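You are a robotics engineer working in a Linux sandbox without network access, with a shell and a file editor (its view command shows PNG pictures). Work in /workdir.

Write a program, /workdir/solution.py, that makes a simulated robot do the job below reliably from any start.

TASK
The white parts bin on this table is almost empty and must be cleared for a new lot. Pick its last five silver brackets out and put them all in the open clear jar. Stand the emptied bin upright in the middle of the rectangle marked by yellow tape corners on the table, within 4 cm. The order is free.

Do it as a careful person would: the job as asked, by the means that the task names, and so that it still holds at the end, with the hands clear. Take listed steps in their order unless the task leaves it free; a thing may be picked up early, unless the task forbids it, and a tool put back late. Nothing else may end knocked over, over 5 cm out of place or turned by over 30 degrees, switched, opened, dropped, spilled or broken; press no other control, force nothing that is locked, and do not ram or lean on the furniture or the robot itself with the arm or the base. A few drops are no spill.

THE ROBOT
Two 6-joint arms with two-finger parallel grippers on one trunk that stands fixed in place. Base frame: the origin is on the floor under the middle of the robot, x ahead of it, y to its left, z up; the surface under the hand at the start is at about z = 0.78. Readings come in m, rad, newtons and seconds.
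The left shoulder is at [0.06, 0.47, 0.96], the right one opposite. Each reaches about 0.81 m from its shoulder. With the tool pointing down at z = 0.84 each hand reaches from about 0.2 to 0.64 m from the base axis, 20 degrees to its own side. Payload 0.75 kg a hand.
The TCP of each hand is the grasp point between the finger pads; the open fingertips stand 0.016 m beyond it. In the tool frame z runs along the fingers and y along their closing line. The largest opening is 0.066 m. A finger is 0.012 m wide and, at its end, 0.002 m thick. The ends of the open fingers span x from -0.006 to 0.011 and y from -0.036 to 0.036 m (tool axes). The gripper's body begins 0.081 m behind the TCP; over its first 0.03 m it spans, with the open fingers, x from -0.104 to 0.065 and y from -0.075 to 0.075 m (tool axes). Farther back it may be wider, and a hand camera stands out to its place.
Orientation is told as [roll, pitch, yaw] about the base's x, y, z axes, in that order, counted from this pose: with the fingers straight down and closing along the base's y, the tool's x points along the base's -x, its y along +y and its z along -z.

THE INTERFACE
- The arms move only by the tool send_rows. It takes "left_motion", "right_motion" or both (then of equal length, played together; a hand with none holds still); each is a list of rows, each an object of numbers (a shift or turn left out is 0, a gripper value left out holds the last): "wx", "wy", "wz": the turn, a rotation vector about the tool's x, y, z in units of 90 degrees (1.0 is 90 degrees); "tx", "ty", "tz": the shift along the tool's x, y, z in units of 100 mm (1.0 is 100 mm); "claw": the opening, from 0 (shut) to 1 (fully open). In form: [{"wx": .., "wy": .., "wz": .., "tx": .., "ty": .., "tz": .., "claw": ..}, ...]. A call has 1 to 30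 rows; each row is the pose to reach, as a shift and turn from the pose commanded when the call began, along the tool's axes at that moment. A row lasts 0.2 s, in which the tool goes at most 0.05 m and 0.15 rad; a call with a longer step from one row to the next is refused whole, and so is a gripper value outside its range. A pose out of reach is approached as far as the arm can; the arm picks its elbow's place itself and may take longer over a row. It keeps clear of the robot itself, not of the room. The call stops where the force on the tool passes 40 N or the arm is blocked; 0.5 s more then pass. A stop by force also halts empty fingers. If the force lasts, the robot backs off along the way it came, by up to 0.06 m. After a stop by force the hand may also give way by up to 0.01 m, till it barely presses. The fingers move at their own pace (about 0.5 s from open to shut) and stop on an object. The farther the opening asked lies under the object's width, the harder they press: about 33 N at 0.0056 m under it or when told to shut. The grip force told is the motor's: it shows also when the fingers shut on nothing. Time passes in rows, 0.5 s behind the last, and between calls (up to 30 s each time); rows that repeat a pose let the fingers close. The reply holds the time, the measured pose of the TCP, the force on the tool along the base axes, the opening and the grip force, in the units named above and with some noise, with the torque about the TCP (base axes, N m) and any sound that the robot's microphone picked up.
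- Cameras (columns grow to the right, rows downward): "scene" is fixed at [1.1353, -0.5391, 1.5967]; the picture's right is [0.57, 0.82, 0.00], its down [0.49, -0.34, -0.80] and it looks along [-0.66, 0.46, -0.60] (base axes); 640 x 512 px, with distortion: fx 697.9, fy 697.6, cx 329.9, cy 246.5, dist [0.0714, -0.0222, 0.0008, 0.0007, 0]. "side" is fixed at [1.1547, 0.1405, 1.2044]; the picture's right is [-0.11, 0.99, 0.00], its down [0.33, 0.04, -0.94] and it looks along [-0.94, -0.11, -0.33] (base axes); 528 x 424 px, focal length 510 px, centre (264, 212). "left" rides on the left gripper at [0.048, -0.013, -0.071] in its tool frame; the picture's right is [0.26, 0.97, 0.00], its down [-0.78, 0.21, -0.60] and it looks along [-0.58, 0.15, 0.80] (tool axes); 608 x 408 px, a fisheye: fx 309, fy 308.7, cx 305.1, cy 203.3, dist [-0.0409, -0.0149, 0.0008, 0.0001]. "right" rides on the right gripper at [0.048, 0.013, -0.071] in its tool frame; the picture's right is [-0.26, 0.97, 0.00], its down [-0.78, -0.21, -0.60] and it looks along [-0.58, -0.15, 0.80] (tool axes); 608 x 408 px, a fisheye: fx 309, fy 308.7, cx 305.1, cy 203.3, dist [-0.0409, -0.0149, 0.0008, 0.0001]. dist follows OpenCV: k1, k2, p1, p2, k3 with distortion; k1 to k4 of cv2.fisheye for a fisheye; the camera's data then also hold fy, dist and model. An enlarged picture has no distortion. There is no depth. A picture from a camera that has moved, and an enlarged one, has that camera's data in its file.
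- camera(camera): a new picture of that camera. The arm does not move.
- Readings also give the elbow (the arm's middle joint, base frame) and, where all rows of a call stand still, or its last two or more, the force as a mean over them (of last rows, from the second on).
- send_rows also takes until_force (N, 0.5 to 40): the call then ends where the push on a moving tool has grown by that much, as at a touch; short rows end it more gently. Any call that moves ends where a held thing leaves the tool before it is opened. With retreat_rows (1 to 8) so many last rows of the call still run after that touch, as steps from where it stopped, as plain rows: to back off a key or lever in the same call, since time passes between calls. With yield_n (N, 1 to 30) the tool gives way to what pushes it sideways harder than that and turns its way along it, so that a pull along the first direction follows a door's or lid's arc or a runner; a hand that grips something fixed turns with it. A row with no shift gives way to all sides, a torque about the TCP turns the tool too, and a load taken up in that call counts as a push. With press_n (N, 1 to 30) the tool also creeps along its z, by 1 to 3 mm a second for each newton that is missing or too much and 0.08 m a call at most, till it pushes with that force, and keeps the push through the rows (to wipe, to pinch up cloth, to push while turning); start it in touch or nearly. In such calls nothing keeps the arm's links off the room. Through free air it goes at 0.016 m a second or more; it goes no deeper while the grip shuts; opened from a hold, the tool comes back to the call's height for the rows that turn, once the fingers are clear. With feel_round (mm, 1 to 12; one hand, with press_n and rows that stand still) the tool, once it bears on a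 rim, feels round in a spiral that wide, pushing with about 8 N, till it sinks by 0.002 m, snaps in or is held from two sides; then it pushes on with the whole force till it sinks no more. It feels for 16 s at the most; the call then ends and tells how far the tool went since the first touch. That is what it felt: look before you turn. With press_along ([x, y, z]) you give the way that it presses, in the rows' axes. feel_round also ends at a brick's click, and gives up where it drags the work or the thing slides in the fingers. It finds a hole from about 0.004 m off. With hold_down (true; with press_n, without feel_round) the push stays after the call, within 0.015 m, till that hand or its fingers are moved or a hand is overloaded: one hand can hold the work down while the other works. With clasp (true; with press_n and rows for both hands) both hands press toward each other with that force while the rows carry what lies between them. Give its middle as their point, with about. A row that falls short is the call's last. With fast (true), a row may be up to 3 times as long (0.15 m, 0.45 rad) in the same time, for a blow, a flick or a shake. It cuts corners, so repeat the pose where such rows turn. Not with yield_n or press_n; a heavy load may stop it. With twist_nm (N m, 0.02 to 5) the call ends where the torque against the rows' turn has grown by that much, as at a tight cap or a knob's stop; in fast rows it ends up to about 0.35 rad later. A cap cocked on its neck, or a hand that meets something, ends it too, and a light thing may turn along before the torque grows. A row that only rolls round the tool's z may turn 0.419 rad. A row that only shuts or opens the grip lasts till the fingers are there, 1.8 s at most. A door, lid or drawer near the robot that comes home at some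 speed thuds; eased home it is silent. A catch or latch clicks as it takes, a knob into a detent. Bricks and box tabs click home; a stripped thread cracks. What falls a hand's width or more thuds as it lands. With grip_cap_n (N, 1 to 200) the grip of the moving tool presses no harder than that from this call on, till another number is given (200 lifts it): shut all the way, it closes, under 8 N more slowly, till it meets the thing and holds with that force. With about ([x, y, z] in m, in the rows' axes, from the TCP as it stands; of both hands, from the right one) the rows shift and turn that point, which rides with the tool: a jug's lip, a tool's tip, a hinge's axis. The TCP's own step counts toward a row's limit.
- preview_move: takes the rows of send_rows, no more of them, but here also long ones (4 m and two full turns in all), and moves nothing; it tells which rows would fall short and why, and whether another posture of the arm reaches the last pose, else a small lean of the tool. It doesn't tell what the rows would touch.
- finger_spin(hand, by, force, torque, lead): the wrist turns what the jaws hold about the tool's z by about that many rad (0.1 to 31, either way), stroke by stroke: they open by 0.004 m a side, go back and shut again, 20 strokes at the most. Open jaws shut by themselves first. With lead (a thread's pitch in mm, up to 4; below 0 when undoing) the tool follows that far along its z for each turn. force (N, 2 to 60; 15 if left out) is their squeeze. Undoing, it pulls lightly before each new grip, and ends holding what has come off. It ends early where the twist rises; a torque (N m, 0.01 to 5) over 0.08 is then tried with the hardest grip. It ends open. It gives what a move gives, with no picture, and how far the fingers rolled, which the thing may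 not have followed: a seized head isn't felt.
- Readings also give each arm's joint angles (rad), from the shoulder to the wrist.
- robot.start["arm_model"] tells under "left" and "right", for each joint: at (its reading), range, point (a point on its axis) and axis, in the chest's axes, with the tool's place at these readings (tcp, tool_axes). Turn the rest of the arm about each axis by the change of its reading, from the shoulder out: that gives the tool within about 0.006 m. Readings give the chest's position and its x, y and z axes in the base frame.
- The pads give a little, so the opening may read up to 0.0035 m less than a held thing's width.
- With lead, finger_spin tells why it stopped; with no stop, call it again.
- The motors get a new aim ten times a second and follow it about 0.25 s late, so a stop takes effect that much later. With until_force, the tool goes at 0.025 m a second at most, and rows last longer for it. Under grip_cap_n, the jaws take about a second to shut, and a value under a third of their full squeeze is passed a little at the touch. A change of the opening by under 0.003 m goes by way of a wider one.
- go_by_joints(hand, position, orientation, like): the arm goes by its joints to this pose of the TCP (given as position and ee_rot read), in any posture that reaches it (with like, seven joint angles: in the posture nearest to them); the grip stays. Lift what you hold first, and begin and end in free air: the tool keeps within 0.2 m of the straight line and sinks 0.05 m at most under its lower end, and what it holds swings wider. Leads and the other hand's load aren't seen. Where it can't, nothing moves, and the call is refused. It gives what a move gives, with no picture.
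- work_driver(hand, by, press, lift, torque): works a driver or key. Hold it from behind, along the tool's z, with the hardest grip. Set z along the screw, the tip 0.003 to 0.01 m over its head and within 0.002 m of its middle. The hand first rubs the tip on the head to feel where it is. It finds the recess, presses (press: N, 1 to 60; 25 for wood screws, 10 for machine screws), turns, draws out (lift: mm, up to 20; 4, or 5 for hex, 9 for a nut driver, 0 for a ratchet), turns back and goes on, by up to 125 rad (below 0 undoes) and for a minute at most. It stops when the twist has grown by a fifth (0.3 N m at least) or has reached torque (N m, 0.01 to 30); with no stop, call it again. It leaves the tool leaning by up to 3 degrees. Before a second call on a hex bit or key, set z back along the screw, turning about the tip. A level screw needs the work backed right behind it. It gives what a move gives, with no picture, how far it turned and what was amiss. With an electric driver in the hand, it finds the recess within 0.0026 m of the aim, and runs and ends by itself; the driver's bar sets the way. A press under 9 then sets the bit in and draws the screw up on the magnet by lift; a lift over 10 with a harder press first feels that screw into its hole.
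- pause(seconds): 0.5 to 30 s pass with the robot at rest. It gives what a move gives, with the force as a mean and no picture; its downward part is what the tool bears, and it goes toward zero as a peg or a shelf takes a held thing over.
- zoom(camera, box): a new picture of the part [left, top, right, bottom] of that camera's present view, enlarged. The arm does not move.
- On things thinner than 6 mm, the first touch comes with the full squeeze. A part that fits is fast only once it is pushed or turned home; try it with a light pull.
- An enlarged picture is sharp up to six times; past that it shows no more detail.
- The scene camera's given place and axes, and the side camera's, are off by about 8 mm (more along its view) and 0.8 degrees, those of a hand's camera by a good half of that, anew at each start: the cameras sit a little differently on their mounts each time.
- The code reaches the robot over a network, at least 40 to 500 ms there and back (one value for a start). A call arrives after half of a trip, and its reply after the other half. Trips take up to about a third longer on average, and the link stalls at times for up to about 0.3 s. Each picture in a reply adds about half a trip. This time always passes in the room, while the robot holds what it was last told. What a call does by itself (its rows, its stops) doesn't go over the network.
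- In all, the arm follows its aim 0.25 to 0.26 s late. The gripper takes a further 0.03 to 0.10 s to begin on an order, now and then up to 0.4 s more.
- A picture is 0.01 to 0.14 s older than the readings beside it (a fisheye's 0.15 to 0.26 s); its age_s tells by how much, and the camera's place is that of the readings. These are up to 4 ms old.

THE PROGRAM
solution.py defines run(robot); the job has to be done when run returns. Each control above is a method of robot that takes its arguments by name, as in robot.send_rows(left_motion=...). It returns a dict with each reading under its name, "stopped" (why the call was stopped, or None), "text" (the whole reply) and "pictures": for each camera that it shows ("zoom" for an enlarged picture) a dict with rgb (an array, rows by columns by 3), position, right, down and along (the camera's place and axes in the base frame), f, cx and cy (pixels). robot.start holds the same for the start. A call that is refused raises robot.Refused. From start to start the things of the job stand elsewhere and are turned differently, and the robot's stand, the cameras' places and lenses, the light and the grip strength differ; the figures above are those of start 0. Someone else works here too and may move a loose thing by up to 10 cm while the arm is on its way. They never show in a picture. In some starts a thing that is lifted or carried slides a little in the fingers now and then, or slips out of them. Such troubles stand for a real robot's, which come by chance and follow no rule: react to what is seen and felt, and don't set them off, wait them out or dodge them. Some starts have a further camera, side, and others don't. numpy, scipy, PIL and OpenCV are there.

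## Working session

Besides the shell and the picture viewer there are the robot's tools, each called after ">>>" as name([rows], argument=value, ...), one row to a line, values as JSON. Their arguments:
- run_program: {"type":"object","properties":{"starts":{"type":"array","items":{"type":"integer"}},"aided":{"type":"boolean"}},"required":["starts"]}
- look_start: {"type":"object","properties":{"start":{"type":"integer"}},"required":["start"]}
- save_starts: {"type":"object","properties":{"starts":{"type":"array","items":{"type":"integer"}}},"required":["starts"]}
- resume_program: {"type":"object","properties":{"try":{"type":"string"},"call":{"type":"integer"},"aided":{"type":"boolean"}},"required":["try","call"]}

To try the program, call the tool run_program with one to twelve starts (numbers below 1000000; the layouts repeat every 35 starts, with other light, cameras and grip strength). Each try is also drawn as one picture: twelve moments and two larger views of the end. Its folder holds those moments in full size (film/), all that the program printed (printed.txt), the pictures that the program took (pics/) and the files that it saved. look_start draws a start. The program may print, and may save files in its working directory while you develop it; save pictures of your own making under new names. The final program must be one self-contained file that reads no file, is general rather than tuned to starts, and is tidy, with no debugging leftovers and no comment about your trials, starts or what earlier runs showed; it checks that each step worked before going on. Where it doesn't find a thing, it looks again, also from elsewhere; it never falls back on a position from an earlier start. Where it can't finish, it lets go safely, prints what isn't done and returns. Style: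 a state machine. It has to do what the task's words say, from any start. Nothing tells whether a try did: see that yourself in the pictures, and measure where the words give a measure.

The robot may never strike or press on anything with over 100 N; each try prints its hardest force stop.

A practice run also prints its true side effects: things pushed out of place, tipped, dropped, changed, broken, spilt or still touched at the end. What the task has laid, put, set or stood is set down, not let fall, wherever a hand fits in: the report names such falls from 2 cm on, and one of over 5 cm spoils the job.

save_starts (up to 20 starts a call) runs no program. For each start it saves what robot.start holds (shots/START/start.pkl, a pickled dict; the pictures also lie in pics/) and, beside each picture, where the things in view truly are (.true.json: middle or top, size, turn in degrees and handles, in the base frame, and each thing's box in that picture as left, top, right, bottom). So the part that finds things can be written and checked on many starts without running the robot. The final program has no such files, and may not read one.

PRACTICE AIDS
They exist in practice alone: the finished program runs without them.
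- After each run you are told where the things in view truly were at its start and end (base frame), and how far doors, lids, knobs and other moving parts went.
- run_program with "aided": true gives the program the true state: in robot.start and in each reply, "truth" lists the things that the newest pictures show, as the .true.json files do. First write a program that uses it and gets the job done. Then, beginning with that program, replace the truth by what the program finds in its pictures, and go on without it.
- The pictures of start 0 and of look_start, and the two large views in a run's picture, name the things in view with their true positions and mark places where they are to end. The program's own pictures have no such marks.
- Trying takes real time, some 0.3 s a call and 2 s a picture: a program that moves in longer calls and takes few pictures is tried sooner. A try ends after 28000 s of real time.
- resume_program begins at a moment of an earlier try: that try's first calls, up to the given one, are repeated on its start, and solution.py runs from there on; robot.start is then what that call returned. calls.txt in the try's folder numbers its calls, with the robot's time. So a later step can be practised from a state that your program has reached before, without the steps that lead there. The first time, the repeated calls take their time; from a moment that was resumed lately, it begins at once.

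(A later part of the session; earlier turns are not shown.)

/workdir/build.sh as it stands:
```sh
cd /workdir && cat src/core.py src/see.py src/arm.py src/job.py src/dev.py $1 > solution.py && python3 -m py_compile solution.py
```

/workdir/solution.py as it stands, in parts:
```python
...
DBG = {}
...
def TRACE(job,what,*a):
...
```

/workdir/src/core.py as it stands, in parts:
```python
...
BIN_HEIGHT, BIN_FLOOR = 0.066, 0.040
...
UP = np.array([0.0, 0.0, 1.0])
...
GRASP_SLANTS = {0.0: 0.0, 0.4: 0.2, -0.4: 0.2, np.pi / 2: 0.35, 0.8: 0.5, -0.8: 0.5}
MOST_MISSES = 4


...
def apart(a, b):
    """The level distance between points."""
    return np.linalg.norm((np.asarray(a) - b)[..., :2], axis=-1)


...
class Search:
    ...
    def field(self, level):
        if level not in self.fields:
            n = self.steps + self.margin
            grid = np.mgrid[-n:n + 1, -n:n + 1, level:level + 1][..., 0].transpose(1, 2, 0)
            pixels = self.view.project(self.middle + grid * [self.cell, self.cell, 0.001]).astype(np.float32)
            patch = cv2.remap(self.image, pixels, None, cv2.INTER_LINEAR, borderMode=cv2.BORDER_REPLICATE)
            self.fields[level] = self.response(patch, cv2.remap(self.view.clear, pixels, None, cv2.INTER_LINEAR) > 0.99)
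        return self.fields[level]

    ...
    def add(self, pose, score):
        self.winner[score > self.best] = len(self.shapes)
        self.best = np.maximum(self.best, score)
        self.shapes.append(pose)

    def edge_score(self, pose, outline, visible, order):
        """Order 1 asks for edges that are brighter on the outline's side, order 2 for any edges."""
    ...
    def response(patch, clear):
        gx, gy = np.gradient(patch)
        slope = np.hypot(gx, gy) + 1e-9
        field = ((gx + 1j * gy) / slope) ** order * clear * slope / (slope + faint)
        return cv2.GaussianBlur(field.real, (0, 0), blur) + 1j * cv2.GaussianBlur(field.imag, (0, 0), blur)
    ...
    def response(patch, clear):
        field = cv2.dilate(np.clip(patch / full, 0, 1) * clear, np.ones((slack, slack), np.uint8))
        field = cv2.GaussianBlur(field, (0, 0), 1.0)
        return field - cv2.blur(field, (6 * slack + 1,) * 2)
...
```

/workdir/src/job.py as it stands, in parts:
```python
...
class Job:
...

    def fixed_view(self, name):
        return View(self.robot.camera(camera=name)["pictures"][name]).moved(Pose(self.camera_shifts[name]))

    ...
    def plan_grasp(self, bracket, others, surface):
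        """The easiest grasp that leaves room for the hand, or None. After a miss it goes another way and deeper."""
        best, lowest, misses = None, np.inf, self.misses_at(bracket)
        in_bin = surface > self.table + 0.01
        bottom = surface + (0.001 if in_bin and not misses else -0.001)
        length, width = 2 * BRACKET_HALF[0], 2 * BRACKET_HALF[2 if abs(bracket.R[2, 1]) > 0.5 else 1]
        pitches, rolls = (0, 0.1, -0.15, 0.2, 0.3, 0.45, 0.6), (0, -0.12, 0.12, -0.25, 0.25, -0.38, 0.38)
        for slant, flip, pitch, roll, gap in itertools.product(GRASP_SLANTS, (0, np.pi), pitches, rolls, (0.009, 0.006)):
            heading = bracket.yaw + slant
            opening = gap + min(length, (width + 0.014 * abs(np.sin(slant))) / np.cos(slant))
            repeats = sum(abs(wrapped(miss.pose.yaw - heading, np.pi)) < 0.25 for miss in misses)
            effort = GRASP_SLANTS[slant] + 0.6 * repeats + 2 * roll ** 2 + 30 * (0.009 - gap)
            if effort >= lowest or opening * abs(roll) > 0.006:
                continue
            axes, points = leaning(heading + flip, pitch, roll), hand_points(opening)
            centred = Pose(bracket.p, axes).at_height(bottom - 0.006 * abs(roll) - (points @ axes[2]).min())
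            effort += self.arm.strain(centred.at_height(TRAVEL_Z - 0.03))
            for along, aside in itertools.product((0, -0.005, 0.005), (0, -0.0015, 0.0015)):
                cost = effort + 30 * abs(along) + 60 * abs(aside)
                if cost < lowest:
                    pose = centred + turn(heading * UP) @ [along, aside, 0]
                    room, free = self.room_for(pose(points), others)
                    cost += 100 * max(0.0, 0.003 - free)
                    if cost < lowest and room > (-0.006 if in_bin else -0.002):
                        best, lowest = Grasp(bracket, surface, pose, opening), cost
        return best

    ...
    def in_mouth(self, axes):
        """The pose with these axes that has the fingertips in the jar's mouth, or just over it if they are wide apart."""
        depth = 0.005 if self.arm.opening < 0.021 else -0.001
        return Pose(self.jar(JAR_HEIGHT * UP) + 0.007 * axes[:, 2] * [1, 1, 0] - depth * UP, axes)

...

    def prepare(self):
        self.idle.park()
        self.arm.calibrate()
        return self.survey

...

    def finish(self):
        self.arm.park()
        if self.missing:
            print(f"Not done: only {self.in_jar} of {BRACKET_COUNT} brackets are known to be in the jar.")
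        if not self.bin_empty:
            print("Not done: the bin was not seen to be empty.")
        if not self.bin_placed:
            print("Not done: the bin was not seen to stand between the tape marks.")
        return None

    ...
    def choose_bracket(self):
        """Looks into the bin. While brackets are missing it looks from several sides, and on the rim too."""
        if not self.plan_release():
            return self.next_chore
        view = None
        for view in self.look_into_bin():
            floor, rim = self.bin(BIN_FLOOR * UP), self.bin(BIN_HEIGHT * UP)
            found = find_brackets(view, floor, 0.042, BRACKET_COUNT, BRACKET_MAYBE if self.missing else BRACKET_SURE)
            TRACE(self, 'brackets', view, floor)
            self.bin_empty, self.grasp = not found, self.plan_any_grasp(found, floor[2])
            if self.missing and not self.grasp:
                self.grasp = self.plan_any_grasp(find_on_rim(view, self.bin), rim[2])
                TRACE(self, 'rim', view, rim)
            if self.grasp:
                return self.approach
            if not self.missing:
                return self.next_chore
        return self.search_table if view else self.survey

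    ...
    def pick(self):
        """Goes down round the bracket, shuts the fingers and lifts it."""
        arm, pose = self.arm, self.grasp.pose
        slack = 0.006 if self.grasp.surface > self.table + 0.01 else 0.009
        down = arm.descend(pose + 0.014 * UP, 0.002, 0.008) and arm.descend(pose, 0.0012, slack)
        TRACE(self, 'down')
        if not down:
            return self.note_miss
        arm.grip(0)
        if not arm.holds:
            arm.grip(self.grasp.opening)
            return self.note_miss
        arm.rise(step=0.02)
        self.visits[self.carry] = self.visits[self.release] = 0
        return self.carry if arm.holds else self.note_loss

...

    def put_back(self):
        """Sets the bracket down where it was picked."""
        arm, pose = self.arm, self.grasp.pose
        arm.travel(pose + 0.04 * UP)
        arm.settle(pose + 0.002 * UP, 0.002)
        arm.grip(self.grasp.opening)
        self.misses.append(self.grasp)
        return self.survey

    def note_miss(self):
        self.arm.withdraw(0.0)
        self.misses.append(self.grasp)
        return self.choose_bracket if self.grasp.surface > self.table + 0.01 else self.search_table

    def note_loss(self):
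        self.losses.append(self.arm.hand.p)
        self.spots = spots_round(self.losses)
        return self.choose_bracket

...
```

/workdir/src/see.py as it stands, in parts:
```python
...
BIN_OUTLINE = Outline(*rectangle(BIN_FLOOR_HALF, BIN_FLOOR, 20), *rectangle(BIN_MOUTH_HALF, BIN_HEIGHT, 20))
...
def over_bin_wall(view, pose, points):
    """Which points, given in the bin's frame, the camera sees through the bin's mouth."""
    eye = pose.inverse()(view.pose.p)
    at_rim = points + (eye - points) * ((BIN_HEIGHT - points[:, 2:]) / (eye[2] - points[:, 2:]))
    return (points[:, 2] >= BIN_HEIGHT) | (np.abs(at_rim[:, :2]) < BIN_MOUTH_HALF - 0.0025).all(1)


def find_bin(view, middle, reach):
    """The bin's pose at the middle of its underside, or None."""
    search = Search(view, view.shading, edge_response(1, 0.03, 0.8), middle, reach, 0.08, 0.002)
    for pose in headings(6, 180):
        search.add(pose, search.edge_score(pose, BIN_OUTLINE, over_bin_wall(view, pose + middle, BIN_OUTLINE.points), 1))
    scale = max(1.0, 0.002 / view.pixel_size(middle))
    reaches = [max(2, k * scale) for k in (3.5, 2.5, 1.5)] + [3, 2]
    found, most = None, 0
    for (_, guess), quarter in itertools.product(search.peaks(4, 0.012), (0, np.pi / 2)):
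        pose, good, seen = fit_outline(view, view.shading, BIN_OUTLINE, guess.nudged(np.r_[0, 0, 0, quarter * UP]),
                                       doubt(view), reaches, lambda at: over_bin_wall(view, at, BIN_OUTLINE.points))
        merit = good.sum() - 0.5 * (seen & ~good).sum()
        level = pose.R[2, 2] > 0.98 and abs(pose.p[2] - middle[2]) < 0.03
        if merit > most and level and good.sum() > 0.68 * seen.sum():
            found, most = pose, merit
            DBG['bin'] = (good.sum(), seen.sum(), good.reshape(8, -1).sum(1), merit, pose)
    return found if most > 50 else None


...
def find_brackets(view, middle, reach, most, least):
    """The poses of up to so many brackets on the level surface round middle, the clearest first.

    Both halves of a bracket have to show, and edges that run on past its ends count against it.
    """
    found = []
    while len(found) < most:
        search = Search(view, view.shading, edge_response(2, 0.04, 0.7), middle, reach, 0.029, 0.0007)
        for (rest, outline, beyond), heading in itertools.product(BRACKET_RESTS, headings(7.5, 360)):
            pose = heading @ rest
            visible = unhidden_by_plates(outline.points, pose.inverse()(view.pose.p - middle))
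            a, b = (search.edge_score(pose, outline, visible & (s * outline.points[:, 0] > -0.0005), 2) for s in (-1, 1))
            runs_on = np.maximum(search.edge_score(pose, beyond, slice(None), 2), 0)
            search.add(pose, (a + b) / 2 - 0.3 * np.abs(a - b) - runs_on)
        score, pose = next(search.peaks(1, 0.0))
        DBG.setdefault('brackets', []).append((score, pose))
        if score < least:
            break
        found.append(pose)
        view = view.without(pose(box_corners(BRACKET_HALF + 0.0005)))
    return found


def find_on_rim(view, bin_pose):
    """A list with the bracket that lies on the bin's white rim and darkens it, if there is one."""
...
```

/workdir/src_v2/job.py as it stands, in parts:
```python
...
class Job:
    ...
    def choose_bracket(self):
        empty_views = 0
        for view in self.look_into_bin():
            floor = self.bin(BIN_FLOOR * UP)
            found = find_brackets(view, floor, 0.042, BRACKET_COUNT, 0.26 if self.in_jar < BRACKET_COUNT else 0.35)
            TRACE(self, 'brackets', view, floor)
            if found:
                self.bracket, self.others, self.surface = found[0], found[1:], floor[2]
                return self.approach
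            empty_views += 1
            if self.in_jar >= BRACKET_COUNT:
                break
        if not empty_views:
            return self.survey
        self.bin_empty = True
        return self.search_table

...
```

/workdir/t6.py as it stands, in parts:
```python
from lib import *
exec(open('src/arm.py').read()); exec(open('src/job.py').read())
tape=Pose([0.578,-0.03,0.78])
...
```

>>> run_program(starts=[17,20,19,23,4,12], aided=true)

```text
start 17: the program ran to its end; ended at 191 s after 134 calls; force stops 0; side effects: none; picture: runs/025_start17/film.png
truly, at the start (base frame, m): steel bracket middle [0.398, 0.05, 0.824], turned 0.0 degrees; sample jar middle [0.404, -0.099, 0.821], turned -122.0 degrees; steel bracket middle [0.398, 0.077, 0.824], turned 0.0 degrees; steel bracket middle [0.398, 0.023, 0.824], turned 0.0 degrees; steel bracket middle [0.442, 0.068, 0.824], turned 0.0 degrees; steel bracket middle [0.442, 0.032, 0.824], turned 0.0 degrees; white parts bin middle [0.42, 0.05, 0.813], turned -90.0 degrees; yellow tape marks top [0.578, -0.03, 0.78], turned -90.0 degrees; jar lid middle [0.4, -0.2, 0.787], turned -90.0 degrees
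truly, at the end (base frame, m): steel bracket middle [0.417, -0.108, 0.789], turned 51.0 degrees; sample jar middle [0.404, -0.099, 0.821], turned -122.0 degrees; steel bracket middle [0.423, -0.112, 0.797], turned 53.0 degrees; steel bracket middle [0.405, -0.097, 0.788], turned 48.0 degrees; steel bracket middle [0.404, -0.104, 0.792], turned 41.0 degrees; steel bracket middle [0.403, -0.099, 0.79], turned 45.0 degrees; white parts bin middle [0.42, 0.048, 0.813], turned -90.0 degrees; yellow tape marks top [0.578, -0.03, 0.78], turned -90.0 degrees; jar lid middle [0.4, -0.2, 0.787], turned -90.0 degrees
truly, parts that move: lamp button slides from 0 (shut) to 2 (open) mm: -0 at the start, -0 to -0 on the way, -0 at the end
  MOVED 87 pick tcp [0.432 0.062 0.842] bracket [0.445, 0.078, 0.824] 6/0 d10
visits next_chore:2 prepare:1 survey:1 choose_bracket:7 approach:6 pick:6 carry:5 release:5 note_miss:1 finish:1
Not done: the bin was not seen to stand between the tape marks.

start 20: the program ran to its end; ended at 166 s after 131 calls; force stops 0; side effects: none; picture: runs/025_start20/film.png
truly, at the start (base frame, m): steel bracket middle [0.398, 0.05, 0.824], turned 0.0 degrees; sample jar middle [0.395, -0.108, 0.821], turned 76.0 degrees; steel bracket middle [0.398, 0.077, 0.824], turned 0.0 degrees; steel bracket middle [0.398, 0.023, 0.824], turned 0.0 degrees; steel bracket middle [0.442, 0.068, 0.824], turned 0.0 degrees; steel bracket middle [0.442, 0.032, 0.824], turned 0.0 degrees; white parts bin middle [0.42, 0.05, 0.813], turned -90.0 degrees; yellow tape marks top [0.578, -0.03, 0.78], turned -90.0 degrees; jar lid middle [0.4, -0.2, 0.787], turned -90.0 degrees
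truly, at the end (base frame, m): steel bracket middle [0.408, -0.107, 0.788], turned 36.0 degrees; sample jar middle [0.393, -0.107, 0.821], turned 74.0 degrees; steel bracket middle [0.4, -0.115, 0.79], turned 26.0 degrees; steel bracket middle [0.378, -0.102, 0.791], turned 33.0 degrees; steel bracket middle [0.403, -0.088, 0.797], turned -26.0 degrees; steel bracket middle [0.379, -0.084, 0.791], turned 43.0 degrees; white parts bin middle [0.422, 0.049, 0.813], turned -90.0 degrees; yellow tape marks top [0.578, -0.03, 0.78], turned -90.0 degrees; jar lid middle [0.4, -0.2, 0.787], turned -90.0 degrees
truly, parts that move: lamp button slides from 0 (shut) to 2 (open) mm: -0 at the start, -0 to -0 on the way, -0 at the end
visits next_chore:2 prepare:1 survey:1 choose_bracket:7 approach:6 pick:6 carry:5 release:5 note_miss:1 finish:1
Not done: the bin was not seen to stand between the tape marks.

start 19: the program ran to its end; ended at 226 s after 172 calls; force stops 0; side effects: none; picture: runs/025_start19/film.png
truly, at the start (base frame, m): steel bracket middle [0.398, 0.05, 0.824], turned 0.0 degrees; sample jar middle [0.398, -0.095, 0.821], turned 180.0 degrees; steel bracket middle [0.398, 0.077, 0.824], turned 0.0 degrees; steel bracket middle [0.398, 0.023, 0.824], turned 0.0 degrees; steel bracket middle [0.442, 0.068, 0.824], turned 0.0 degrees; steel bracket middle [0.442, 0.032, 0.824], turned 0.0 degrees; white parts bin middle [0.42, 0.05, 0.813], turned -90.0 degrees; yellow tape marks top [0.578, -0.03, 0.78], turned -90.0 degrees; jar lid middle [0.4, -0.2, 0.787], turned -90.0 degrees; rusty bracket middle [0.65, 0.265, 0.784], turned -127.0 degrees
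truly, at the end (base frame, m): steel bracket middle [0.413, -0.115, 0.791], turned 32.0 degrees; sample jar middle [0.398, -0.095, 0.821], turned 180.0 degrees; steel bracket middle [0.396, -0.099, 0.791], turned 47.0 degrees; steel bracket middle [0.396, -0.098, 0.788], turned 47.0 degrees; steel bracket middle [0.407, -0.081, 0.792], turned 47.0 degrees; steel bracket middle [0.415, -0.098, 0.792], turned 53.0 degrees; white parts bin middle [0.428, 0.048, 0.813], turned -91.0 degrees; yellow tape marks top [0.578, -0.03, 0.78], turned -90.0 degrees; jar lid middle [0.4, -0.2, 0.787], turned -90.0 degrees
truly, parts that move: lamp button slides from 0 (shut) to 2 (open) mm: -0 at the start, -0 to -0 on the way, -0 at the end
  MOVED 132 pick tcp [0.44  0.06  0.836] bin [0.42, 0.055, 0.813] -89/0 d4
  MOVED 133 pick tcp [0.431 0.067 0.838] bracket [0.452, 0.076, 0.824] -1/0 d7; bin [0.425, 0.05, 0.813] -91/0 d7
  MOVED 157 pick tcp [0.445 0.081 0.839] bin [0.428, 0.048, 0.813] -91/0 d4
visits next_chore:2 prepare:1 survey:1 choose_bracket:10 approach:9 pick:9 carry:5 release:5 note_miss:4 finish:1
Not done: the bin was not seen to stand between the tape marks.

start 23: the program ran to its end; ended at 175 s after 135 calls; force stops 0; side effects: none; picture: runs/025_start23/film.png
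truly, at the start (base frame, m): steel bracket middle [0.398, 0.05, 0.824], turned 0.0 degrees; sample jar middle [0.397, -0.085, 0.821], turned -28.0 degrees; steel bracket middle [0.398, 0.077, 0.824], turned 0.0 degrees; steel bracket middle [0.398, 0.023, 0.824], turned 0.0 degrees; steel bracket middle [0.442, 0.068, 0.824], turned 0.0 degrees; steel bracket middle [0.442, 0.032, 0.824], turned 0.0 degrees; white parts bin middle [0.42, 0.05, 0.813], turned -90.0 degrees; yellow tape marks top [0.578, -0.03, 0.78], turned -90.0 degrees; jar lid middle [0.4, -0.2, 0.787], turned -90.0 degrees; rusty bracket middle [0.65, 0.265, 0.784], turned -127.0 degrees
truly, at the end (base frame, m): steel bracket middle [0.402, -0.082, 0.791], turned 51.0 degrees; sample jar middle [0.398, -0.084, 0.821], turned -28.0 degrees; steel bracket middle [0.388, -0.095, 0.789], turned 58.0 degrees; steel bracket middle [0.404, -0.08, 0.789], turned -131.0 degrees; steel bracket middle [0.393, -0.092, 0.797], turned 44.0 degrees; steel bracket middle [0.408, -0.073, 0.799], turned 47.0 degrees; white parts bin middle [0.42, 0.049, 0.813], turned -90.0 degrees; yellow tape marks top [0.578, -0.03, 0.78], turned -90.0 degrees; jar lid middle [0.4, -0.2, 0.787], turned -90.0 degrees
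truly, parts that move: lamp button slides from 0 (shut) to 2 (open) mm: -0 at the start, -0 to -0 on the way, -0 at the end
  MOVED 107 pick tcp [0.429 0.069 0.843] bracket [0.447, 0.075, 0.824] -13/0 d9
visits next_chore:2 prepare:1 survey:1 choose_bracket:7 approach:6 pick:6 carry:5 release:5 note_miss:1 finish:1
Not done: the bin was not seen to stand between the tape marks.

start 4: the program ran to its end; ended at 181 s after 146 calls; force stops 0; side effects: none; picture: runs/025_start4/film.png
truly, at the start (base frame, m): steel bracket middle [0.398, 0.1, 0.824], turned 0.0 degrees; sample jar middle [0.406, -0.03, 0.821], turned -80.0 degrees; steel bracket middle [0.398, 0.127, 0.824], turned 0.0 degrees; steel bracket middle [0.398, 0.073, 0.824], turned 0.0 degrees; steel bracket middle [0.442, 0.118, 0.824], turned 0.0 degrees; steel bracket middle [0.442, 0.082, 0.824], turned 0.0 degrees; white parts bin middle [0.42, 0.1, 0.813], turned -90.0 degrees; yellow tape marks top [0.578, 0.02, 0.78], turned -90.0 degrees; jar lid middle [0.4, -0.15, 0.787], turned -90.0 degrees; rusty bracket middle [0.65, 0.315, 0.784], turned -127.0 degrees; pocket tray middle [0.582, 0.48, 0.784], turned -90.0 degrees
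truly, at the end (base frame, m): steel bracket middle [0.383, -0.032, 0.791], turned 60.0 degrees; sample jar middle [0.404, -0.029, 0.821], turned -81.0 degrees; steel bracket middle [0.398, -0.023, 0.797], turned 177.0 degrees; steel bracket middle [0.411, -0.029, 0.789], turned 41.0 degrees; steel bracket middle [0.44, 0.115, 0.824], turned -13.0 degrees; steel bracket middle [0.402, -0.03, 0.805], turned -38.0 degrees; white parts bin middle [0.418, 0.096, 0.813], turned -90.0 degrees; yellow tape marks top [0.578, 0.02, 0.78], turned -90.0 degrees; jar lid middle [0.4, -0.15, 0.787], turned -90.0 degrees
  MOVED 90 pick tcp [0.427 0.086 0.841] bracket [0.445, 0.096, 0.824] -9/0 d13
  MOVED 91 pick tcp [0.427 0.087 0.843] bracket [0.44, 0.115, 0.824] -7/0 d4; bin [0.418, 0.096, 0.813] -90/0 d5
  MOVED 113 release tcp [ 0.404 -0.028  0.869] jar [0.404, -0.029, 0.821] -81/0 d3
visits next_chore:2 prepare:1 survey:1 choose_bracket:6 approach:5 pick:5 carry:4 release:4 note_miss:1 search_table:15 finish:1
Not done: only 4 of 5 brackets are known to be in the jar.
Not done: the bin was not seen to be empty.
Not done: the bin was not seen to stand between the tape marks.

start 12: the program ran to its end; ended at 207 s after 125 calls; force stops 0; side effects: none; picture: runs/025_start12/film.png
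truly, at the start (base frame, m): steel bracket middle [0.398, 0.05, 0.824], turned 0.0 degrees; sample jar middle [0.404, -0.086, 0.821], turned -104.0 degrees; steel bracket middle [0.398, 0.077, 0.824], turned 0.0 degrees; steel bracket middle [0.398, 0.023, 0.824], turned 0.0 degrees; steel bracket middle [0.442, 0.068, 0.824], turned 0.0 degrees; steel bracket middle [0.442, 0.032, 0.824], turned 0.0 degrees; white parts bin middle [0.42, 0.05, 0.813], turned -90.0 degrees; yellow tape marks top [0.578, -0.03, 0.78], turned -90.0 degrees; jar lid middle [0.4, -0.2, 0.787], turned -90.0 degrees
truly, at the end (base frame, m): steel bracket middle [0.414, -0.09, 0.791], turned 6.0 degrees; sample jar middle [0.403, -0.086, 0.821], turned -103.0 degrees; steel bracket middle [0.402, -0.101, 0.793], turned 96.0 degrees; steel bracket middle [0.415, -0.072, 0.788], turned 120.0 degrees; steel bracket middle [0.41, -0.07, 0.796], turned 29.0 degrees; steel bracket middle [0.404, -0.1, 0.802], turned 67.0 degrees; white parts bin middle [0.42, 0.05, 0.813], turned -90.0 degrees; yellow tape marks top [0.578, -0.03, 0.78], turned -90.0 degrees; jar lid middle [0.4, -0.2, 0.787], turned -90.0 degrees
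truly, parts that move: lamp button slides from 0 (shut) to 2 (open) mm: -0 at the start, -0 to -0 on the way, -0 at the end
visits next_chore:2 prepare:1 survey:1 choose_bracket:6 approach:5 pick:5 carry:5 release:5 finish:1
Not done: the bin was not seen to stand between the tape marks.
```

```bash
cd /workdir && cp -r src src_v3 && python3 - <<'E'
def edit(p,*pairs):
    s=open(p).read()
    for a,b in pairs:
        assert s.count(a)==1,(p,a,s.count(a))
        s=s.replace(a,b)
    open(p,'w').write(s)
edit('src/job.py',
('''    def fixed_view(self, name):''','''    def is_raised(self, surface):
        return surface > self.table + 0.01

    def fixed_view(self, name):'''),
('''        in_bin = surface > self.table + 0.01
''','''        in_bin = self.is_raised(surface)
'''),
('''slack = 0.006 if self.grasp.surface > self.table + 0.01 else 0.009''','''slack = 0.006 if self.is_raised(self.grasp.surface) else 0.009'''),
('''self.choose_bracket if self.grasp.surface > self.table + 0.01 else''','''self.choose_bracket if self.is_raised(self.grasp.surface) else'''),
('''            floor, rim = self.bin(BIN_FLOOR * UP), self.bin(BIN_HEIGHT * UP)
''','''            floor = self.bin(BIN_FLOOR * UP)
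'''),
('''find_on_rim(view, self.bin), rim[2])
                TRACE(self, 'rim', view, rim)''','''find_on_rim(view, self.bin), self.table + BIN_HEIGHT)
                TRACE(self, 'rim', view, self.bin(BIN_HEIGHT * UP))'''),
('''        pitches, rolls = (0, 0.1, -0.15, 0.2, 0.3, 0.45, 0.6), (0, -0.12, 0.12, -0.25, 0.25, -0.38, 0.38)
        for slant, flip, pitch, roll, gap in itertools.product(GRASP_SLANTS, (0, np.pi), pitches, rolls, (0.009, 0.006)):
''','''        choices = itertools.product(GRASP_SLANTS, (0, np.pi), GRASP_PITCHES, GRASP_ROLLS, (0.009, 0.006))
        for slant, flip, pitch, roll, gap in choices:
'''),
('''"""The pose with these axes that has the fingertips in the jar's mouth, or just over it if they are wide apart."""''',
 '''"""The pose with these axes that has the fingertips in the jar's mouth, or at it if they are wide apart."""'''),
('''    def put_back(self):
        """Sets the bracket down where it was picked."""''','''    def put_back(self):
        """Sets the bracket down where it was picked, as the jar is lost from sight or out of reach."""'''),
('''    def note_miss(self):
''','''    def note_miss(self):
        """Leaves a bracket that was not caught, to look at it anew."""
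'''),
('''    def note_loss(self):
''','''    def note_loss(self):
        """Marks where a bracket left the fingers, for the search."""
'''),
('''    def prepare(self):
''','''    def prepare(self):
        """Clears the other arm away and calibrates the working hand's camera."""
'''),
('''    def finish(self):
''','''    def finish(self):
        """Takes the hand clear and tells what is left undone."""
'''),
)
edit('src/core.py',
('''MOST_MISSES = 4
''','''GRASP_PITCHES, GRASP_ROLLS = (0, 0.1, -0.15, 0.2, 0.3, 0.45, 0.6), (0, -0.12, 0.12, -0.25, 0.25, -0.38, 0.38)
MOST_MISSES = 4
'''),
('''            self.fields[level] = self.response(patch, cv2.remap(self.view.clear, pixels, None, cv2.INTER_LINEAR) > 0.99)
''','''            clear = cv2.remap(self.view.clear, pixels, None, cv2.INTER_LINEAR) > 0.99
            self.fields[level] = self.response(patch, clear)
'''))
edit('src/see.py',
('''        search.add(pose, search.edge_score(pose, BIN_OUTLINE, over_bin_wall(view, pose + middle, BIN_OUTLINE.points), 1))
''','''        visible = over_bin_wall(view, pose + middle, BIN_OUTLINE.points)
        search.add(pose, search.edge_score(pose, BIN_OUTLINE, visible, 1))
'''),
('''            a, b = (search.edge_score(pose, outline, visible & (s * outline.points[:, 0] > -0.0005), 2) for s in (-1, 1))
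''','''            halves = (visible & (s * outline.points[:, 0] > -0.0005) for s in (-1, 1))
            a, b = (search.edge_score(pose, outline, half, 2) for half in halves)
'''))
E
cat > final.sh <<'E'
cd /workdir && cat src/core.py src/see.py src/arm.py src/job.py | grep -v '^ *TRACE(\|^ *DBG' > solution.py && python3 -m py_compile solution.py
E
sh final.sh; wc solution.py; awk 'length>120{print FILENAME": "FNR": "length}' solution.py; grep -n "TRACE\|DBG\|open(" solution.py
python3 - <<'E'
import ast,collections,re
src=open('/workdir/solution.py').read(); t=ast.parse(src)
loads=collections.Counter(n.id for n in ast.walk(t) if isinstance(n,ast.Name) and isinstance(n.ctx,ast.Load))
attrs=collections.Counter(n.attr for n in ast.walk(t) if isinstance(n,ast.Attribute) and isinstance(n.ctx,ast.Load))
for n in ast.walk(t):
    if isinstance(n,(ast.FunctionDef,ast.ClassDef)) and not n.name.startswith('__') and not loads[n.name] and not attrs[n.name]: print('unused def',n.name)
    if isinstance(n,ast.Attribute) and isinstance(n.ctx,ast.Store) and not attrs[n.attr]: print('unused attr',n.attr)
    if isinstance(n,ast.FunctionDef):
        L={m.id for m in ast.walk(n) if isinstance(m,ast.Name) and isinstance(m.ctx,ast.Load)}
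        for m in ast.walk(n):
            if isinstance(m,ast.Name) and isinstance(m.ctx,ast.Store) and m.id not in L and m.id!='_': print('unused local',n.name,m.id)
        for a in n.args.args:
            if a.arg not in L and a.arg!='self': print('unused arg',n.name,a.arg)
for n in t.body:
    if isinstance(n,ast.Assign):
        for m in ast.walk(n):
            if isinstance(m,ast.Name) and isinstance(m.ctx,ast.Store) and not loads[m.id]: print('unused const',m.id)
E
```

```text
 1150  6573 53982 solution.py
```

>>> run_program(starts=[33,34,51,92,135,1234,4567,88888,271828,314159,654321,777777])

```text
start 33: the program ran to its end; ended at 195 s after 154 calls; force stops 0; side effects: none; picture: runs/026_start33/film.png
truly, at the start (base frame, m): steel bracket middle [0.398, 0.05, 0.824], turned 0.0 degrees; sample jar middle [0.402, -0.087, 0.821], turned 111.0 degrees; steel bracket middle [0.398, 0.077, 0.824], turned 0.0 degrees; steel bracket middle [0.398, 0.023, 0.824], turned 0.0 degrees; steel bracket middle [0.442, 0.068, 0.824], turned 0.0 degrees; steel bracket middle [0.442, 0.032, 0.824], turned 0.0 degrees; white parts bin middle [0.42, 0.05, 0.813], turned -90.0 degrees; yellow tape marks top [0.578, -0.03, 0.78], turned -90.0 degrees; jar lid middle [0.4, -0.2, 0.787], turned -90.0 degrees
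truly, at the end (base frame, m): steel bracket middle [0.418, -0.076, 0.791], turned -115.0 degrees; sample jar middle [0.403, -0.088, 0.821], turned 112.0 degrees; steel bracket middle [0.385, -0.097, 0.789], turned -61.0 degrees; steel bracket middle [0.404, -0.099, 0.789], turned -68.0 degrees; steel bracket middle [0.398, -0.074, 0.789], turned -67.0 degrees; steel bracket middle [0.403, -0.093, 0.795], turned -68.0 degrees; white parts bin middle [0.558, -0.03, 0.813], turned -90.0 degrees; yellow tape marks top [0.578, -0.03, 0.78], turned -90.0 degrees; jar lid middle [0.4, -0.2, 0.787], turned -90.0 degrees
truly, parts that move: lamp button slides from 0 (shut) to 2 (open) mm: -0 at the start, -0 to -0 on the way, -0 at the end; left cupboard right door turns from 0 (shut) to 100 (open) degrees: 0 at the start, 0 to 0 on the way, 0 at the end; index button slides from 0 (shut) to 3 (open) mm: -0 at the start, -0 to -0 on the way, -0 at the end

start 34: the program ran to its end; ended at 194 s after 155 calls; force stops 0; side effects: none; picture: runs/026_start34/film.png
truly, at the start (base frame, m): steel bracket middle [0.398, 0.05, 0.824], turned 0.0 degrees; sample jar middle [0.395, -0.102, 0.821], turned 39.0 degrees; steel bracket middle [0.398, 0.077, 0.824], turned 0.0 degrees; steel bracket middle [0.398, 0.023, 0.824], turned 0.0 degrees; steel bracket middle [0.442, 0.068, 0.824], turned 0.0 degrees; steel bracket middle [0.442, 0.032, 0.824], turned 0.0 degrees; white parts bin middle [0.42, 0.05, 0.813], turned -90.0 degrees; yellow tape marks top [0.578, -0.03, 0.78], turned -90.0 degrees; jar lid middle [0.4, -0.2, 0.787], turned -90.0 degrees; rusty bracket middle [0.65, 0.265, 0.784], turned -127.0 degrees
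truly, at the end (base frame, m): steel bracket middle [0.414, -0.106, 0.789], turned -111.0 degrees; sample jar middle [0.395, -0.103, 0.821], turned 39.0 degrees; steel bracket middle [0.396, -0.088, 0.788], turned 27.0 degrees; steel bracket middle [0.388, -0.113, 0.791], turned -120.0 degrees; steel bracket middle [0.404, -0.122, 0.79], turned -151.0 degrees; steel bracket middle [0.386, -0.101, 0.793], turned 4.0 degrees; white parts bin middle [0.558, -0.03, 0.813], turned -89.0 degrees; yellow tape marks top [0.578, -0.03, 0.78], turned -90.0 degrees; jar lid middle [0.4, -0.2, 0.787], turned -90.0 degrees
truly, parts that move: left cupboard right door turns from 0 (shut) to 100 (open) degrees: 0 at the start, 0 to 0 on the way, 0 at the end; index button slides from 0 (shut) to 3 (open) mm: -0 at the start, -0 to -0 on the way, -0 at the end; reset button slides from 0 (shut) to 3 (open) mm: -0 at the start, -0 to -0 on the way, -0 at the end

start 51: the program ran to its end; ended at 273 s after 171 calls; force stops 0; side effects: none; picture: runs/026_start51/film.png
truly, at the start (base frame, m): steel bracket middle [0.408, 0.067, 0.824], turned -2.0 degrees; sample jar middle [0.406, -0.08, 0.821], turned 109.0 degrees; steel bracket middle [0.409, 0.094, 0.824], turned -2.0 degrees; steel bracket middle [0.407, 0.04, 0.824], turned -2.0 degrees; steel bracket middle [0.453, 0.083, 0.824], turned -2.0 degrees; steel bracket middle [0.451, 0.047, 0.824], turned -2.0 degrees; white parts bin middle [0.43, 0.066, 0.813], turned -92.0 degrees; yellow tape marks top [0.578, -0.03, 0.78], turned -90.0 degrees; jar lid middle [0.4, -0.2, 0.787], turned -90.0 degrees; rusty bracket middle [0.65, 0.265, 0.784], turned -127.0 degrees
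truly, at the end (base frame, m): steel bracket middle [0.408, -0.096, 0.788], turned -49.0 degrees; sample jar middle [0.403, -0.081, 0.821], turned 111.0 degrees; steel bracket middle [0.394, -0.077, 0.79], turned 36.0 degrees; steel bracket middle [0.408, -0.089, 0.791], turned -84.0 degrees; steel bracket middle [0.431, -0.083, 0.791], turned -106.0 degrees; steel bracket middle [0.418, -0.083, 0.791], turned -82.0 degrees; white parts bin middle [0.567, -0.042, 0.813], turned -92.0 degrees; yellow tape marks top [0.578, -0.03, 0.78], turned -90.0 degrees; jar lid middle [0.4, -0.2, 0.787], turned -90.0 degrees
truly, parts that move: left cupboard right door turns from 0 (shut) to 100 (open) degrees: 0 at the start, 0 to 0 on the way, 0 at the end; index button slides from 0 (shut) to 3 (open) mm: -0 at the start, -0 to -0 on the way, -0 at the end

start 92: the program ran to its end; ended at 191 s after 158 calls; force stops 0; side effects: none; picture: runs/026_start92/film.png
truly, at the start (base frame, m): steel bracket middle [0.398, 0.1, 0.824], turned 0.0 degrees; sample jar middle [0.401, -0.034, 0.821], turned 32.0 degrees; steel bracket middle [0.398, 0.127, 0.824], turned 0.0 degrees; steel bracket middle [0.398, 0.073, 0.824], turned 0.0 degrees; steel bracket middle [0.442, 0.118, 0.824], turned 0.0 degrees; steel bracket middle [0.442, 0.082, 0.824], turned 0.0 degrees; white parts bin middle [0.42, 0.1, 0.813], turned -90.0 degrees; yellow tape marks top [0.578, 0.02, 0.78], turned -90.0 degrees; jar lid middle [0.4, -0.15, 0.787], turned -90.0 degrees
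truly, at the end (base frame, m): steel bracket middle [0.416, -0.024, 0.788], turned -44.0 degrees; sample jar middle [0.401, -0.034, 0.821], turned 32.0 degrees; steel bracket middle [0.397, -0.036, 0.79], turned -71.0 degrees; steel bracket middle [0.403, -0.03, 0.792], turned -66.0 degrees; steel bracket middle [0.387, -0.051, 0.792], turned -30.0 degrees; white parts bin middle [0.554, 0.017, 0.813], turned -90.0 degrees; jar lid middle [0.4, -0.15, 0.787], turned -90.0 degrees
truly, parts that move: left cupboard right door turns from 0 (shut) to 100 (open) degrees: 0 at the start, 0 to 0 on the way, 0 at the end; index button slides from 0 (shut) to 3 (open) mm: -0 at the start, -0 to -0 on the way, -0 at the end

start 135: the program ran to its end; ended at 223 s after 155 calls; force stops 0; side effects: none; picture: runs/026_start135/film.png
truly, at the start (base frame, m): steel bracket middle [0.398, 0.1, 0.824], turned 0.0 degrees; sample jar middle [0.407, -0.042, 0.821], turned 160.0 degrees; steel bracket middle [0.398, 0.127, 0.824], turned 0.0 degrees; steel bracket middle [0.398, 0.073, 0.824], turned 0.0 degrees; steel bracket middle [0.442, 0.118, 0.824], turned 0.0 degrees; steel bracket middle [0.442, 0.082, 0.824], turned 0.0 degrees; white parts bin middle [0.42, 0.1, 0.813], turned -90.0 degrees; yellow tape marks top [0.578, 0.02, 0.78], turned -90.0 degrees; jar lid middle [0.4, -0.15, 0.787], turned -90.0 degrees
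truly, at the end (base frame, m): steel bracket middle [0.403, -0.029, 0.792], turned -57.0 degrees; sample jar middle [0.407, -0.042, 0.821], turned 160.0 degrees; steel bracket middle [0.39, -0.045, 0.788], turned -56.0 degrees; steel bracket middle [0.415, -0.05, 0.799], turned -52.0 degrees; steel bracket middle [0.406, -0.04, 0.79], turned -56.0 degrees; white parts bin middle [0.555, 0.023, 0.813], turned -90.0 degrees; yellow tape marks top [0.578, 0.02, 0.78], turned -90.0 degrees; jar lid middle [0.4, -0.15, 0.787], turned -90.0 degrees
truly, parts that move: left cupboard right door turns from 0 (shut) to 100 (open) degrees: 0 at the start, 0 to 0 on the way, 0 at the end; index button slides from 0 (shut) to 3 (open) mm: -0 at the start, -0 to -0 on the way, -0 at the end

start 1234: the program ran to its end; ended at 224 s after 155 calls; force stops 0; side effects: none; picture: runs/026_start1234/film.png
truly, at the start (base frame, m): steel bracket middle [0.398, 0.05, 0.824], turned 0.0 degrees; sample jar middle [0.401, -0.095, 0.821], turned 134.0 degrees; steel bracket middle [0.398, 0.077, 0.824], turned 0.0 degrees; steel bracket middle [0.398, 0.023, 0.824], turned 0.0 degrees; steel bracket middle [0.442, 0.068, 0.824], turned 0.0 degrees; steel bracket middle [0.442, 0.032, 0.824], turned 0.0 degrees; white parts bin middle [0.42, 0.05, 0.813], turned -90.0 degrees; yellow tape marks top [0.578, -0.03, 0.78], turned -90.0 degrees; jar lid middle [0.4, -0.2, 0.787], turned -90.0 degrees; rusty bracket middle [0.65, 0.265, 0.784], turned -127.0 degrees
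truly, at the end (base frame, m): steel bracket middle [0.397, -0.094, 0.794], turned -59.0 degrees; sample jar middle [0.4, -0.095, 0.821], turned 133.0 degrees; steel bracket middle [0.401, -0.1, 0.792], turned -61.0 degrees; steel bracket middle [0.389, -0.085, 0.796], turned -78.0 degrees; white parts bin middle [0.557, -0.027, 0.813], turned -89.0 degrees; yellow tape marks top [0.578, -0.03, 0.78], turned -90.0 degrees; jar lid middle [0.4, -0.2, 0.787], turned -90.0 degrees
truly, parts that move: left cupboard right door turns from 0 (shut) to 100 (open) degrees: 0 at the start, 0 to 0 on the way, 0 at the end; index button slides from 0 (shut) to 3 (open) mm: -0 at the start, -0 to -0 on the way, -0 at the end

start 4567: the program ran to its end; ended at 242 s after 155 calls; force stops 0; side effects: none; picture: runs/026_start4567/film.png
truly, at the start (base frame, m): steel bracket middle [0.398, 0.05, 0.824], turned 0.0 degrees; sample jar middle [0.404, -0.099, 0.821], turned -122.0 degrees; steel bracket middle [0.398, 0.077, 0.824], turned 0.0 degrees; steel bracket middle [0.398, 0.023, 0.824], turned 0.0 degrees; steel bracket middle [0.442, 0.068, 0.824], turned 0.0 degrees; steel bracket middle [0.442, 0.032, 0.824], turned 0.0 degrees; white parts bin middle [0.42, 0.05, 0.813], turned -90.0 degrees; yellow tape marks top [0.578, -0.03, 0.78], turned -90.0 degrees; jar lid middle [0.4, -0.2, 0.787], turned -90.0 degrees; rusty bracket middle [0.65, 0.265, 0.784], turned -127.0 degrees
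truly, at the end (base frame, m): steel bracket middle [0.397, -0.116, 0.789], turned -14.0 degrees; sample jar middle [0.404, -0.099, 0.821], turned -122.0 degrees; steel bracket middle [0.416, -0.105, 0.788], turned -30.0 degrees; steel bracket middle [0.409, -0.105, 0.79], turned -44.0 degrees; steel bracket middle [0.388, -0.088, 0.789], turned 67.0 degrees; steel bracket middle [0.402, -0.105, 0.794], turned -65.0 degrees; white parts bin middle [0.557, -0.032, 0.813], turned -88.0 degrees; yellow tape marks top [0.578, -0.03, 0.78], turned -90.0 degrees; jar lid middle [0.4, -0.2, 0.787], turned -90.0 degrees
truly, parts that move: lamp button slides from 0 (shut) to 2 (open) mm: -0 at the start, -0 to -0 on the way, -0 at the end; left cupboard right door turns from 0 (shut) to 100 (open) degrees: 0 at the start, 0 to 0 on the way, 0 at the end; index button slides from 0 (shut) to 3 (open) mm: -0 at the start, -0 to -0 on the way, -0 at the end

start 88888: the program ran to its end; ended at 202 s after 155 calls; force stops 0; side effects: none; picture: runs/026_start88888/film.png
truly, at the start (base frame, m): steel bracket middle [0.398, 0.05, 0.824], turned 0.0 degrees; sample jar middle [0.397, -0.085, 0.821], turned -28.0 degrees; steel bracket middle [0.398, 0.077, 0.824], turned 0.0 degrees; steel bracket middle [0.398, 0.023, 0.824], turned 0.0 degrees; steel bracket middle [0.442, 0.068, 0.824], turned 0.0 degrees; steel bracket middle [0.442, 0.032, 0.824], turned 0.0 degrees; white parts bin middle [0.42, 0.05, 0.813], turned -90.0 degrees; yellow tape marks top [0.578, -0.03, 0.78], turned -90.0 degrees; jar lid middle [0.4, -0.2, 0.787], turned -90.0 degrees; rusty bracket middle [0.65, 0.265, 0.784], turned -127.0 degrees; pocket tray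 middle [0.582, 0.43, 0.784], turned -90.0 degrees; black bracket middle [0.705, 0.315, 0.784], turned -65.0 degrees
truly, at the end (base frame, m): steel bracket middle [0.4, -0.095, 0.79], turned -58.0 degrees; sample jar middle [0.396, -0.085, 0.821], turned -27.0 degrees; steel bracket middle [0.395, -0.085, 0.792], turned -61.0 degrees; steel bracket middle [0.397, -0.094, 0.801], turned -62.0 degrees; steel bracket middle [0.388, -0.072, 0.794], turned -35.0 degrees; white parts bin middle [0.551, -0.033, 0.813], turned -90.0 degrees; yellow tape marks top [0.578, -0.03, 0.78], turned -90.0 degrees; jar lid middle [0.4, -0.2, 0.787], turned -90.0 degrees
truly, parts that move: left cupboard right door turns from 0 (shut) to 100 (open) degrees: 0 at the start, 0 to 0 on the way, 0 at the end; index button slides from 0 (shut) to 3 (open) mm: -0 at the start, -0 to -0 on the way, -0 at the end

start 271828: the program ran to its end; ended at 189 s after 150 calls; force stops 0; side effects: none; picture: runs/026_start271828/film.png
truly, at the start (base frame, m): steel bracket middle [0.398, 0.05, 0.824], turned 0.0 degrees; sample jar middle [0.399, -0.085, 0.821], turned -123.0 degrees; steel bracket middle [0.398, 0.077, 0.824], turned 0.0 degrees; steel bracket middle [0.398, 0.023, 0.824], turned 0.0 degrees; steel bracket middle [0.442, 0.068, 0.824], turned 0.0 degrees; steel bracket middle [0.442, 0.032, 0.824], turned 0.0 degrees; white parts bin middle [0.42, 0.05, 0.813], turned -90.0 degrees; yellow tape marks top [0.578, -0.03, 0.78], turned -90.0 degrees; jar lid middle [0.4, -0.2, 0.787], turned -90.0 degrees; rusty bracket middle [0.65, 0.265, 0.784], turned -127.0 degrees
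truly, at the end (base frame, m): steel bracket middle [0.385, -0.088, 0.79], turned -89.0 degrees; sample jar middle [0.399, -0.085, 0.821], turned -123.0 degrees; steel bracket middle [0.4, -0.093, 0.788], turned 159.0 degrees; steel bracket middle [0.402, -0.081, 0.79], turned -80.0 degrees; steel bracket middle [0.4, -0.069, 0.791], turned -69.0 degrees; steel bracket middle [0.402, -0.104, 0.796], turned -73.0 degrees; white parts bin middle [0.557, -0.027, 0.813], turned -89.0 degrees; yellow tape marks top [0.578, -0.03, 0.78], turned -90.0 degrees; jar lid middle [0.4, -0.2, 0.787], turned -90.0 degrees
truly, parts that move: left cupboard right door turns from 0 (shut) to 100 (open) degrees: 0 at the start, 0 to 0 on the way, 0 at the end; index button slides from 0 (shut) to 3 (open) mm: -0 at the start, -0 to -0 on the way, -0 at the end

start 314159: the program ran to its end; ended at 196 s after 155 calls; force stops 0; side effects: none; picture: runs/026_start314159/film.png
truly, at the start (base frame, m): steel bracket middle [0.398, 0.05, 0.824], turned 0.0 degrees; sample jar middle [0.395, -0.102, 0.821], turned 39.0 degrees; steel bracket middle [0.398, 0.077, 0.824], turned 0.0 degrees; steel bracket middle [0.398, 0.023, 0.824], turned 0.0 degrees; steel bracket middle [0.442, 0.068, 0.824], turned 0.0 degrees; steel bracket middle [0.442, 0.032, 0.824], turned 0.0 degrees; white parts bin middle [0.42, 0.05, 0.813], turned -90.0 degrees; yellow tape marks top [0.578, -0.03, 0.78], turned -90.0 degrees; jar lid middle [0.4, -0.2, 0.787], turned -90.0 degrees; rusty bracket middle [0.65, 0.265, 0.784], turned -127.0 degrees
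truly, at the end (base frame, m): sample jar middle [0.395, -0.102, 0.821], turned 39.0 degrees; steel bracket middle [0.409, -0.099, 0.791], turned -56.0 degrees; steel bracket middle [0.407, -0.084, 0.789], turned -33.0 degrees; steel bracket middle [0.398, -0.107, 0.792], turned -51.0 degrees; white parts bin middle [0.562, -0.028, 0.813], turned -89.0 degrees; yellow tape marks top [0.578, -0.03, 0.78], turned -90.0 degrees; jar lid middle [0.4, -0.2, 0.787], turned -90.0 degrees
truly, parts that move: lamp button slides from 0 (shut) to 2 (open) mm: -0 at the start, -0 to -0 on the way, -0 at the end; left cupboard right door turns from 0 (shut) to 100 (open) degrees: 0 at the start, 0 to 0 on the way, 0 at the end; index button slides from 0 (shut) to 3 (open) mm: -0 at the start, -0 to -0 on the way, -0 at the end

start 654321: the program ran to its end; ended at 224 s after 149 calls; force stops 0; side effects: none; picture: runs/026_start654321/film.png
truly, at the start (base frame, m): steel bracket middle [0.398, 0.05, 0.824], turned 0.0 degrees; sample jar middle [0.407, -0.079, 0.821], turned 84.0 degrees; steel bracket middle [0.398, 0.077, 0.824], turned 0.0 degrees; steel bracket middle [0.398, 0.023, 0.824], turned 0.0 degrees; steel bracket middle [0.442, 0.068, 0.824], turned 0.0 degrees; steel bracket middle [0.442, 0.032, 0.824], turned 0.0 degrees; white parts bin middle [0.42, 0.05, 0.813], turned -90.0 degrees; yellow tape marks top [0.578, -0.03, 0.78], turned -90.0 degrees; jar lid middle [0.4, -0.2, 0.787], turned -90.0 degrees
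truly, at the end (base frame, m): steel bracket middle [0.412, -0.08, 0.79], turned -50.0 degrees; sample jar middle [0.407, -0.08, 0.821], turned 85.0 degrees; steel bracket middle [0.389, -0.075, 0.788], turned -85.0 degrees; steel bracket middle [0.399, -0.099, 0.79], turned -22.0 degrees; steel bracket middle [0.409, -0.093, 0.799], turned -62.0 degrees; white parts bin middle [0.557, -0.03, 0.813], turned -90.0 degrees; yellow tape marks top [0.578, -0.03, 0.78], turned -90.0 degrees; jar lid middle [0.4, -0.2, 0.787], turned -90.0 degrees
truly, parts that move: left cupboard right door turns from 0 (shut) to 100 (open) degrees: 0 at the start, 0 to 0 on the way, 0 at the end; index button slides from 0 (shut) to 3 (open) mm: -0 at the start, -0 to -0 on the way, -0 at the end

start 777777: the program ran to its end; ended at 223 s after 155 calls; force stops 0; side effects: none; picture: runs/026_start777777/film.png
truly, at the start (base frame, m): steel bracket middle [0.398, 0.1, 0.824], turned 0.0 degrees; sample jar middle [0.399, -0.027, 0.821], turned -78.0 degrees; steel bracket middle [0.398, 0.127, 0.824], turned 0.0 degrees; steel bracket middle [0.398, 0.073, 0.824], turned 0.0 degrees; steel bracket middle [0.442, 0.118, 0.824], turned 0.0 degrees; steel bracket middle [0.442, 0.082, 0.824], turned 0.0 degrees; white parts bin middle [0.42, 0.1, 0.813], turned -90.0 degrees; yellow tape marks top [0.578, 0.02, 0.78], turned -90.0 degrees; jar lid middle [0.4, -0.15, 0.787], turned -90.0 degrees
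truly, at the end (base frame, m): steel bracket middle [0.395, -0.032, 0.791], turned -37.0 degrees; sample jar middle [0.399, -0.027, 0.821], turned -78.0 degrees; steel bracket middle [0.402, -0.015, 0.789], turned -54.0 degrees; steel bracket middle [0.4, -0.039, 0.788], turned 78.0 degrees; steel bracket middle [0.387, -0.044, 0.79], turned -35.0 degrees; steel bracket middle [0.415, -0.029, 0.792], turned -37.0 degrees; white parts bin middle [0.558, 0.018, 0.813], turned -90.0 degrees; yellow tape marks top [0.578, 0.02, 0.78], turned -90.0 degrees; jar lid middle [0.4, -0.15, 0.787], turned -90.0 degrees
truly, parts that move: left cupboard right door turns from 0 (shut) to 100 (open) degrees: 0 at the start, 0 to 0 on the way, 0 at the end; index button slides from 0 (shut) to 3 (open) mm: -0 at the start, -0 to -0 on the way, -0 at the end
```

```bash
cd /workdir && cp solution.py final_v1.py && md5sum solution.py runs/026_start92/solution.py && for s in 33 34 51 92 135 1234 4567 88888 271828 314159 654321 777777; do echo "$s: printed=[$(cat runs/026_start$s/printed.txt)] last call: $(tail -1 runs/026_start$s/calls.txt)"; done; ls runs/026_start92/pics | tail -30 | tr '\n' ' '
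```

```text
102266da86b541c12d5d4fc7875037aa  solution.py
102266da86b541c12d5d4fc7875037aa  runs/026_start92/solution.py
33: printed=[] last call: 154 194.8 s camera
34: printed=[] last call: 155 193.7 s camera
51: printed=[] last call: 171 272.9 s camera
92: printed=[] last call: 158 191.3 s camera
135: printed=[] last call: 155 223.2 s camera
1234: printed=[] last call: 155 223.4 s camera
4567: printed=[] last call: 155 241.2 s camera
88888: printed=[] last call: 155 201.7 s camera
271828: printed=[] last call: 150 188.7 s camera
314159: printed=[] last call: 155 196.4 s camera
654321: printed=[] last call: 149 223.5 s camera
777777: printed=[] last call: 155 223.1 s camera
140_left.json 140_left.png 146_left.json 146_left.png 148_scene.json 148_scene.png 150_left.json 150_left.png 152_scene.json 152_scene.png 153_side.json 153_side.png 154_scene.json 154_scene.png 155_scene.json 155_scene.png 156_scene.json 156_scene.png 157_scene.json 157_scene.png 159_left.json 159_left.png 171_scene.json 171_scene.png 172_scene.json 172_scene.png 174_left.json 174_left.png 183_scene.json 183_scene.png 
```

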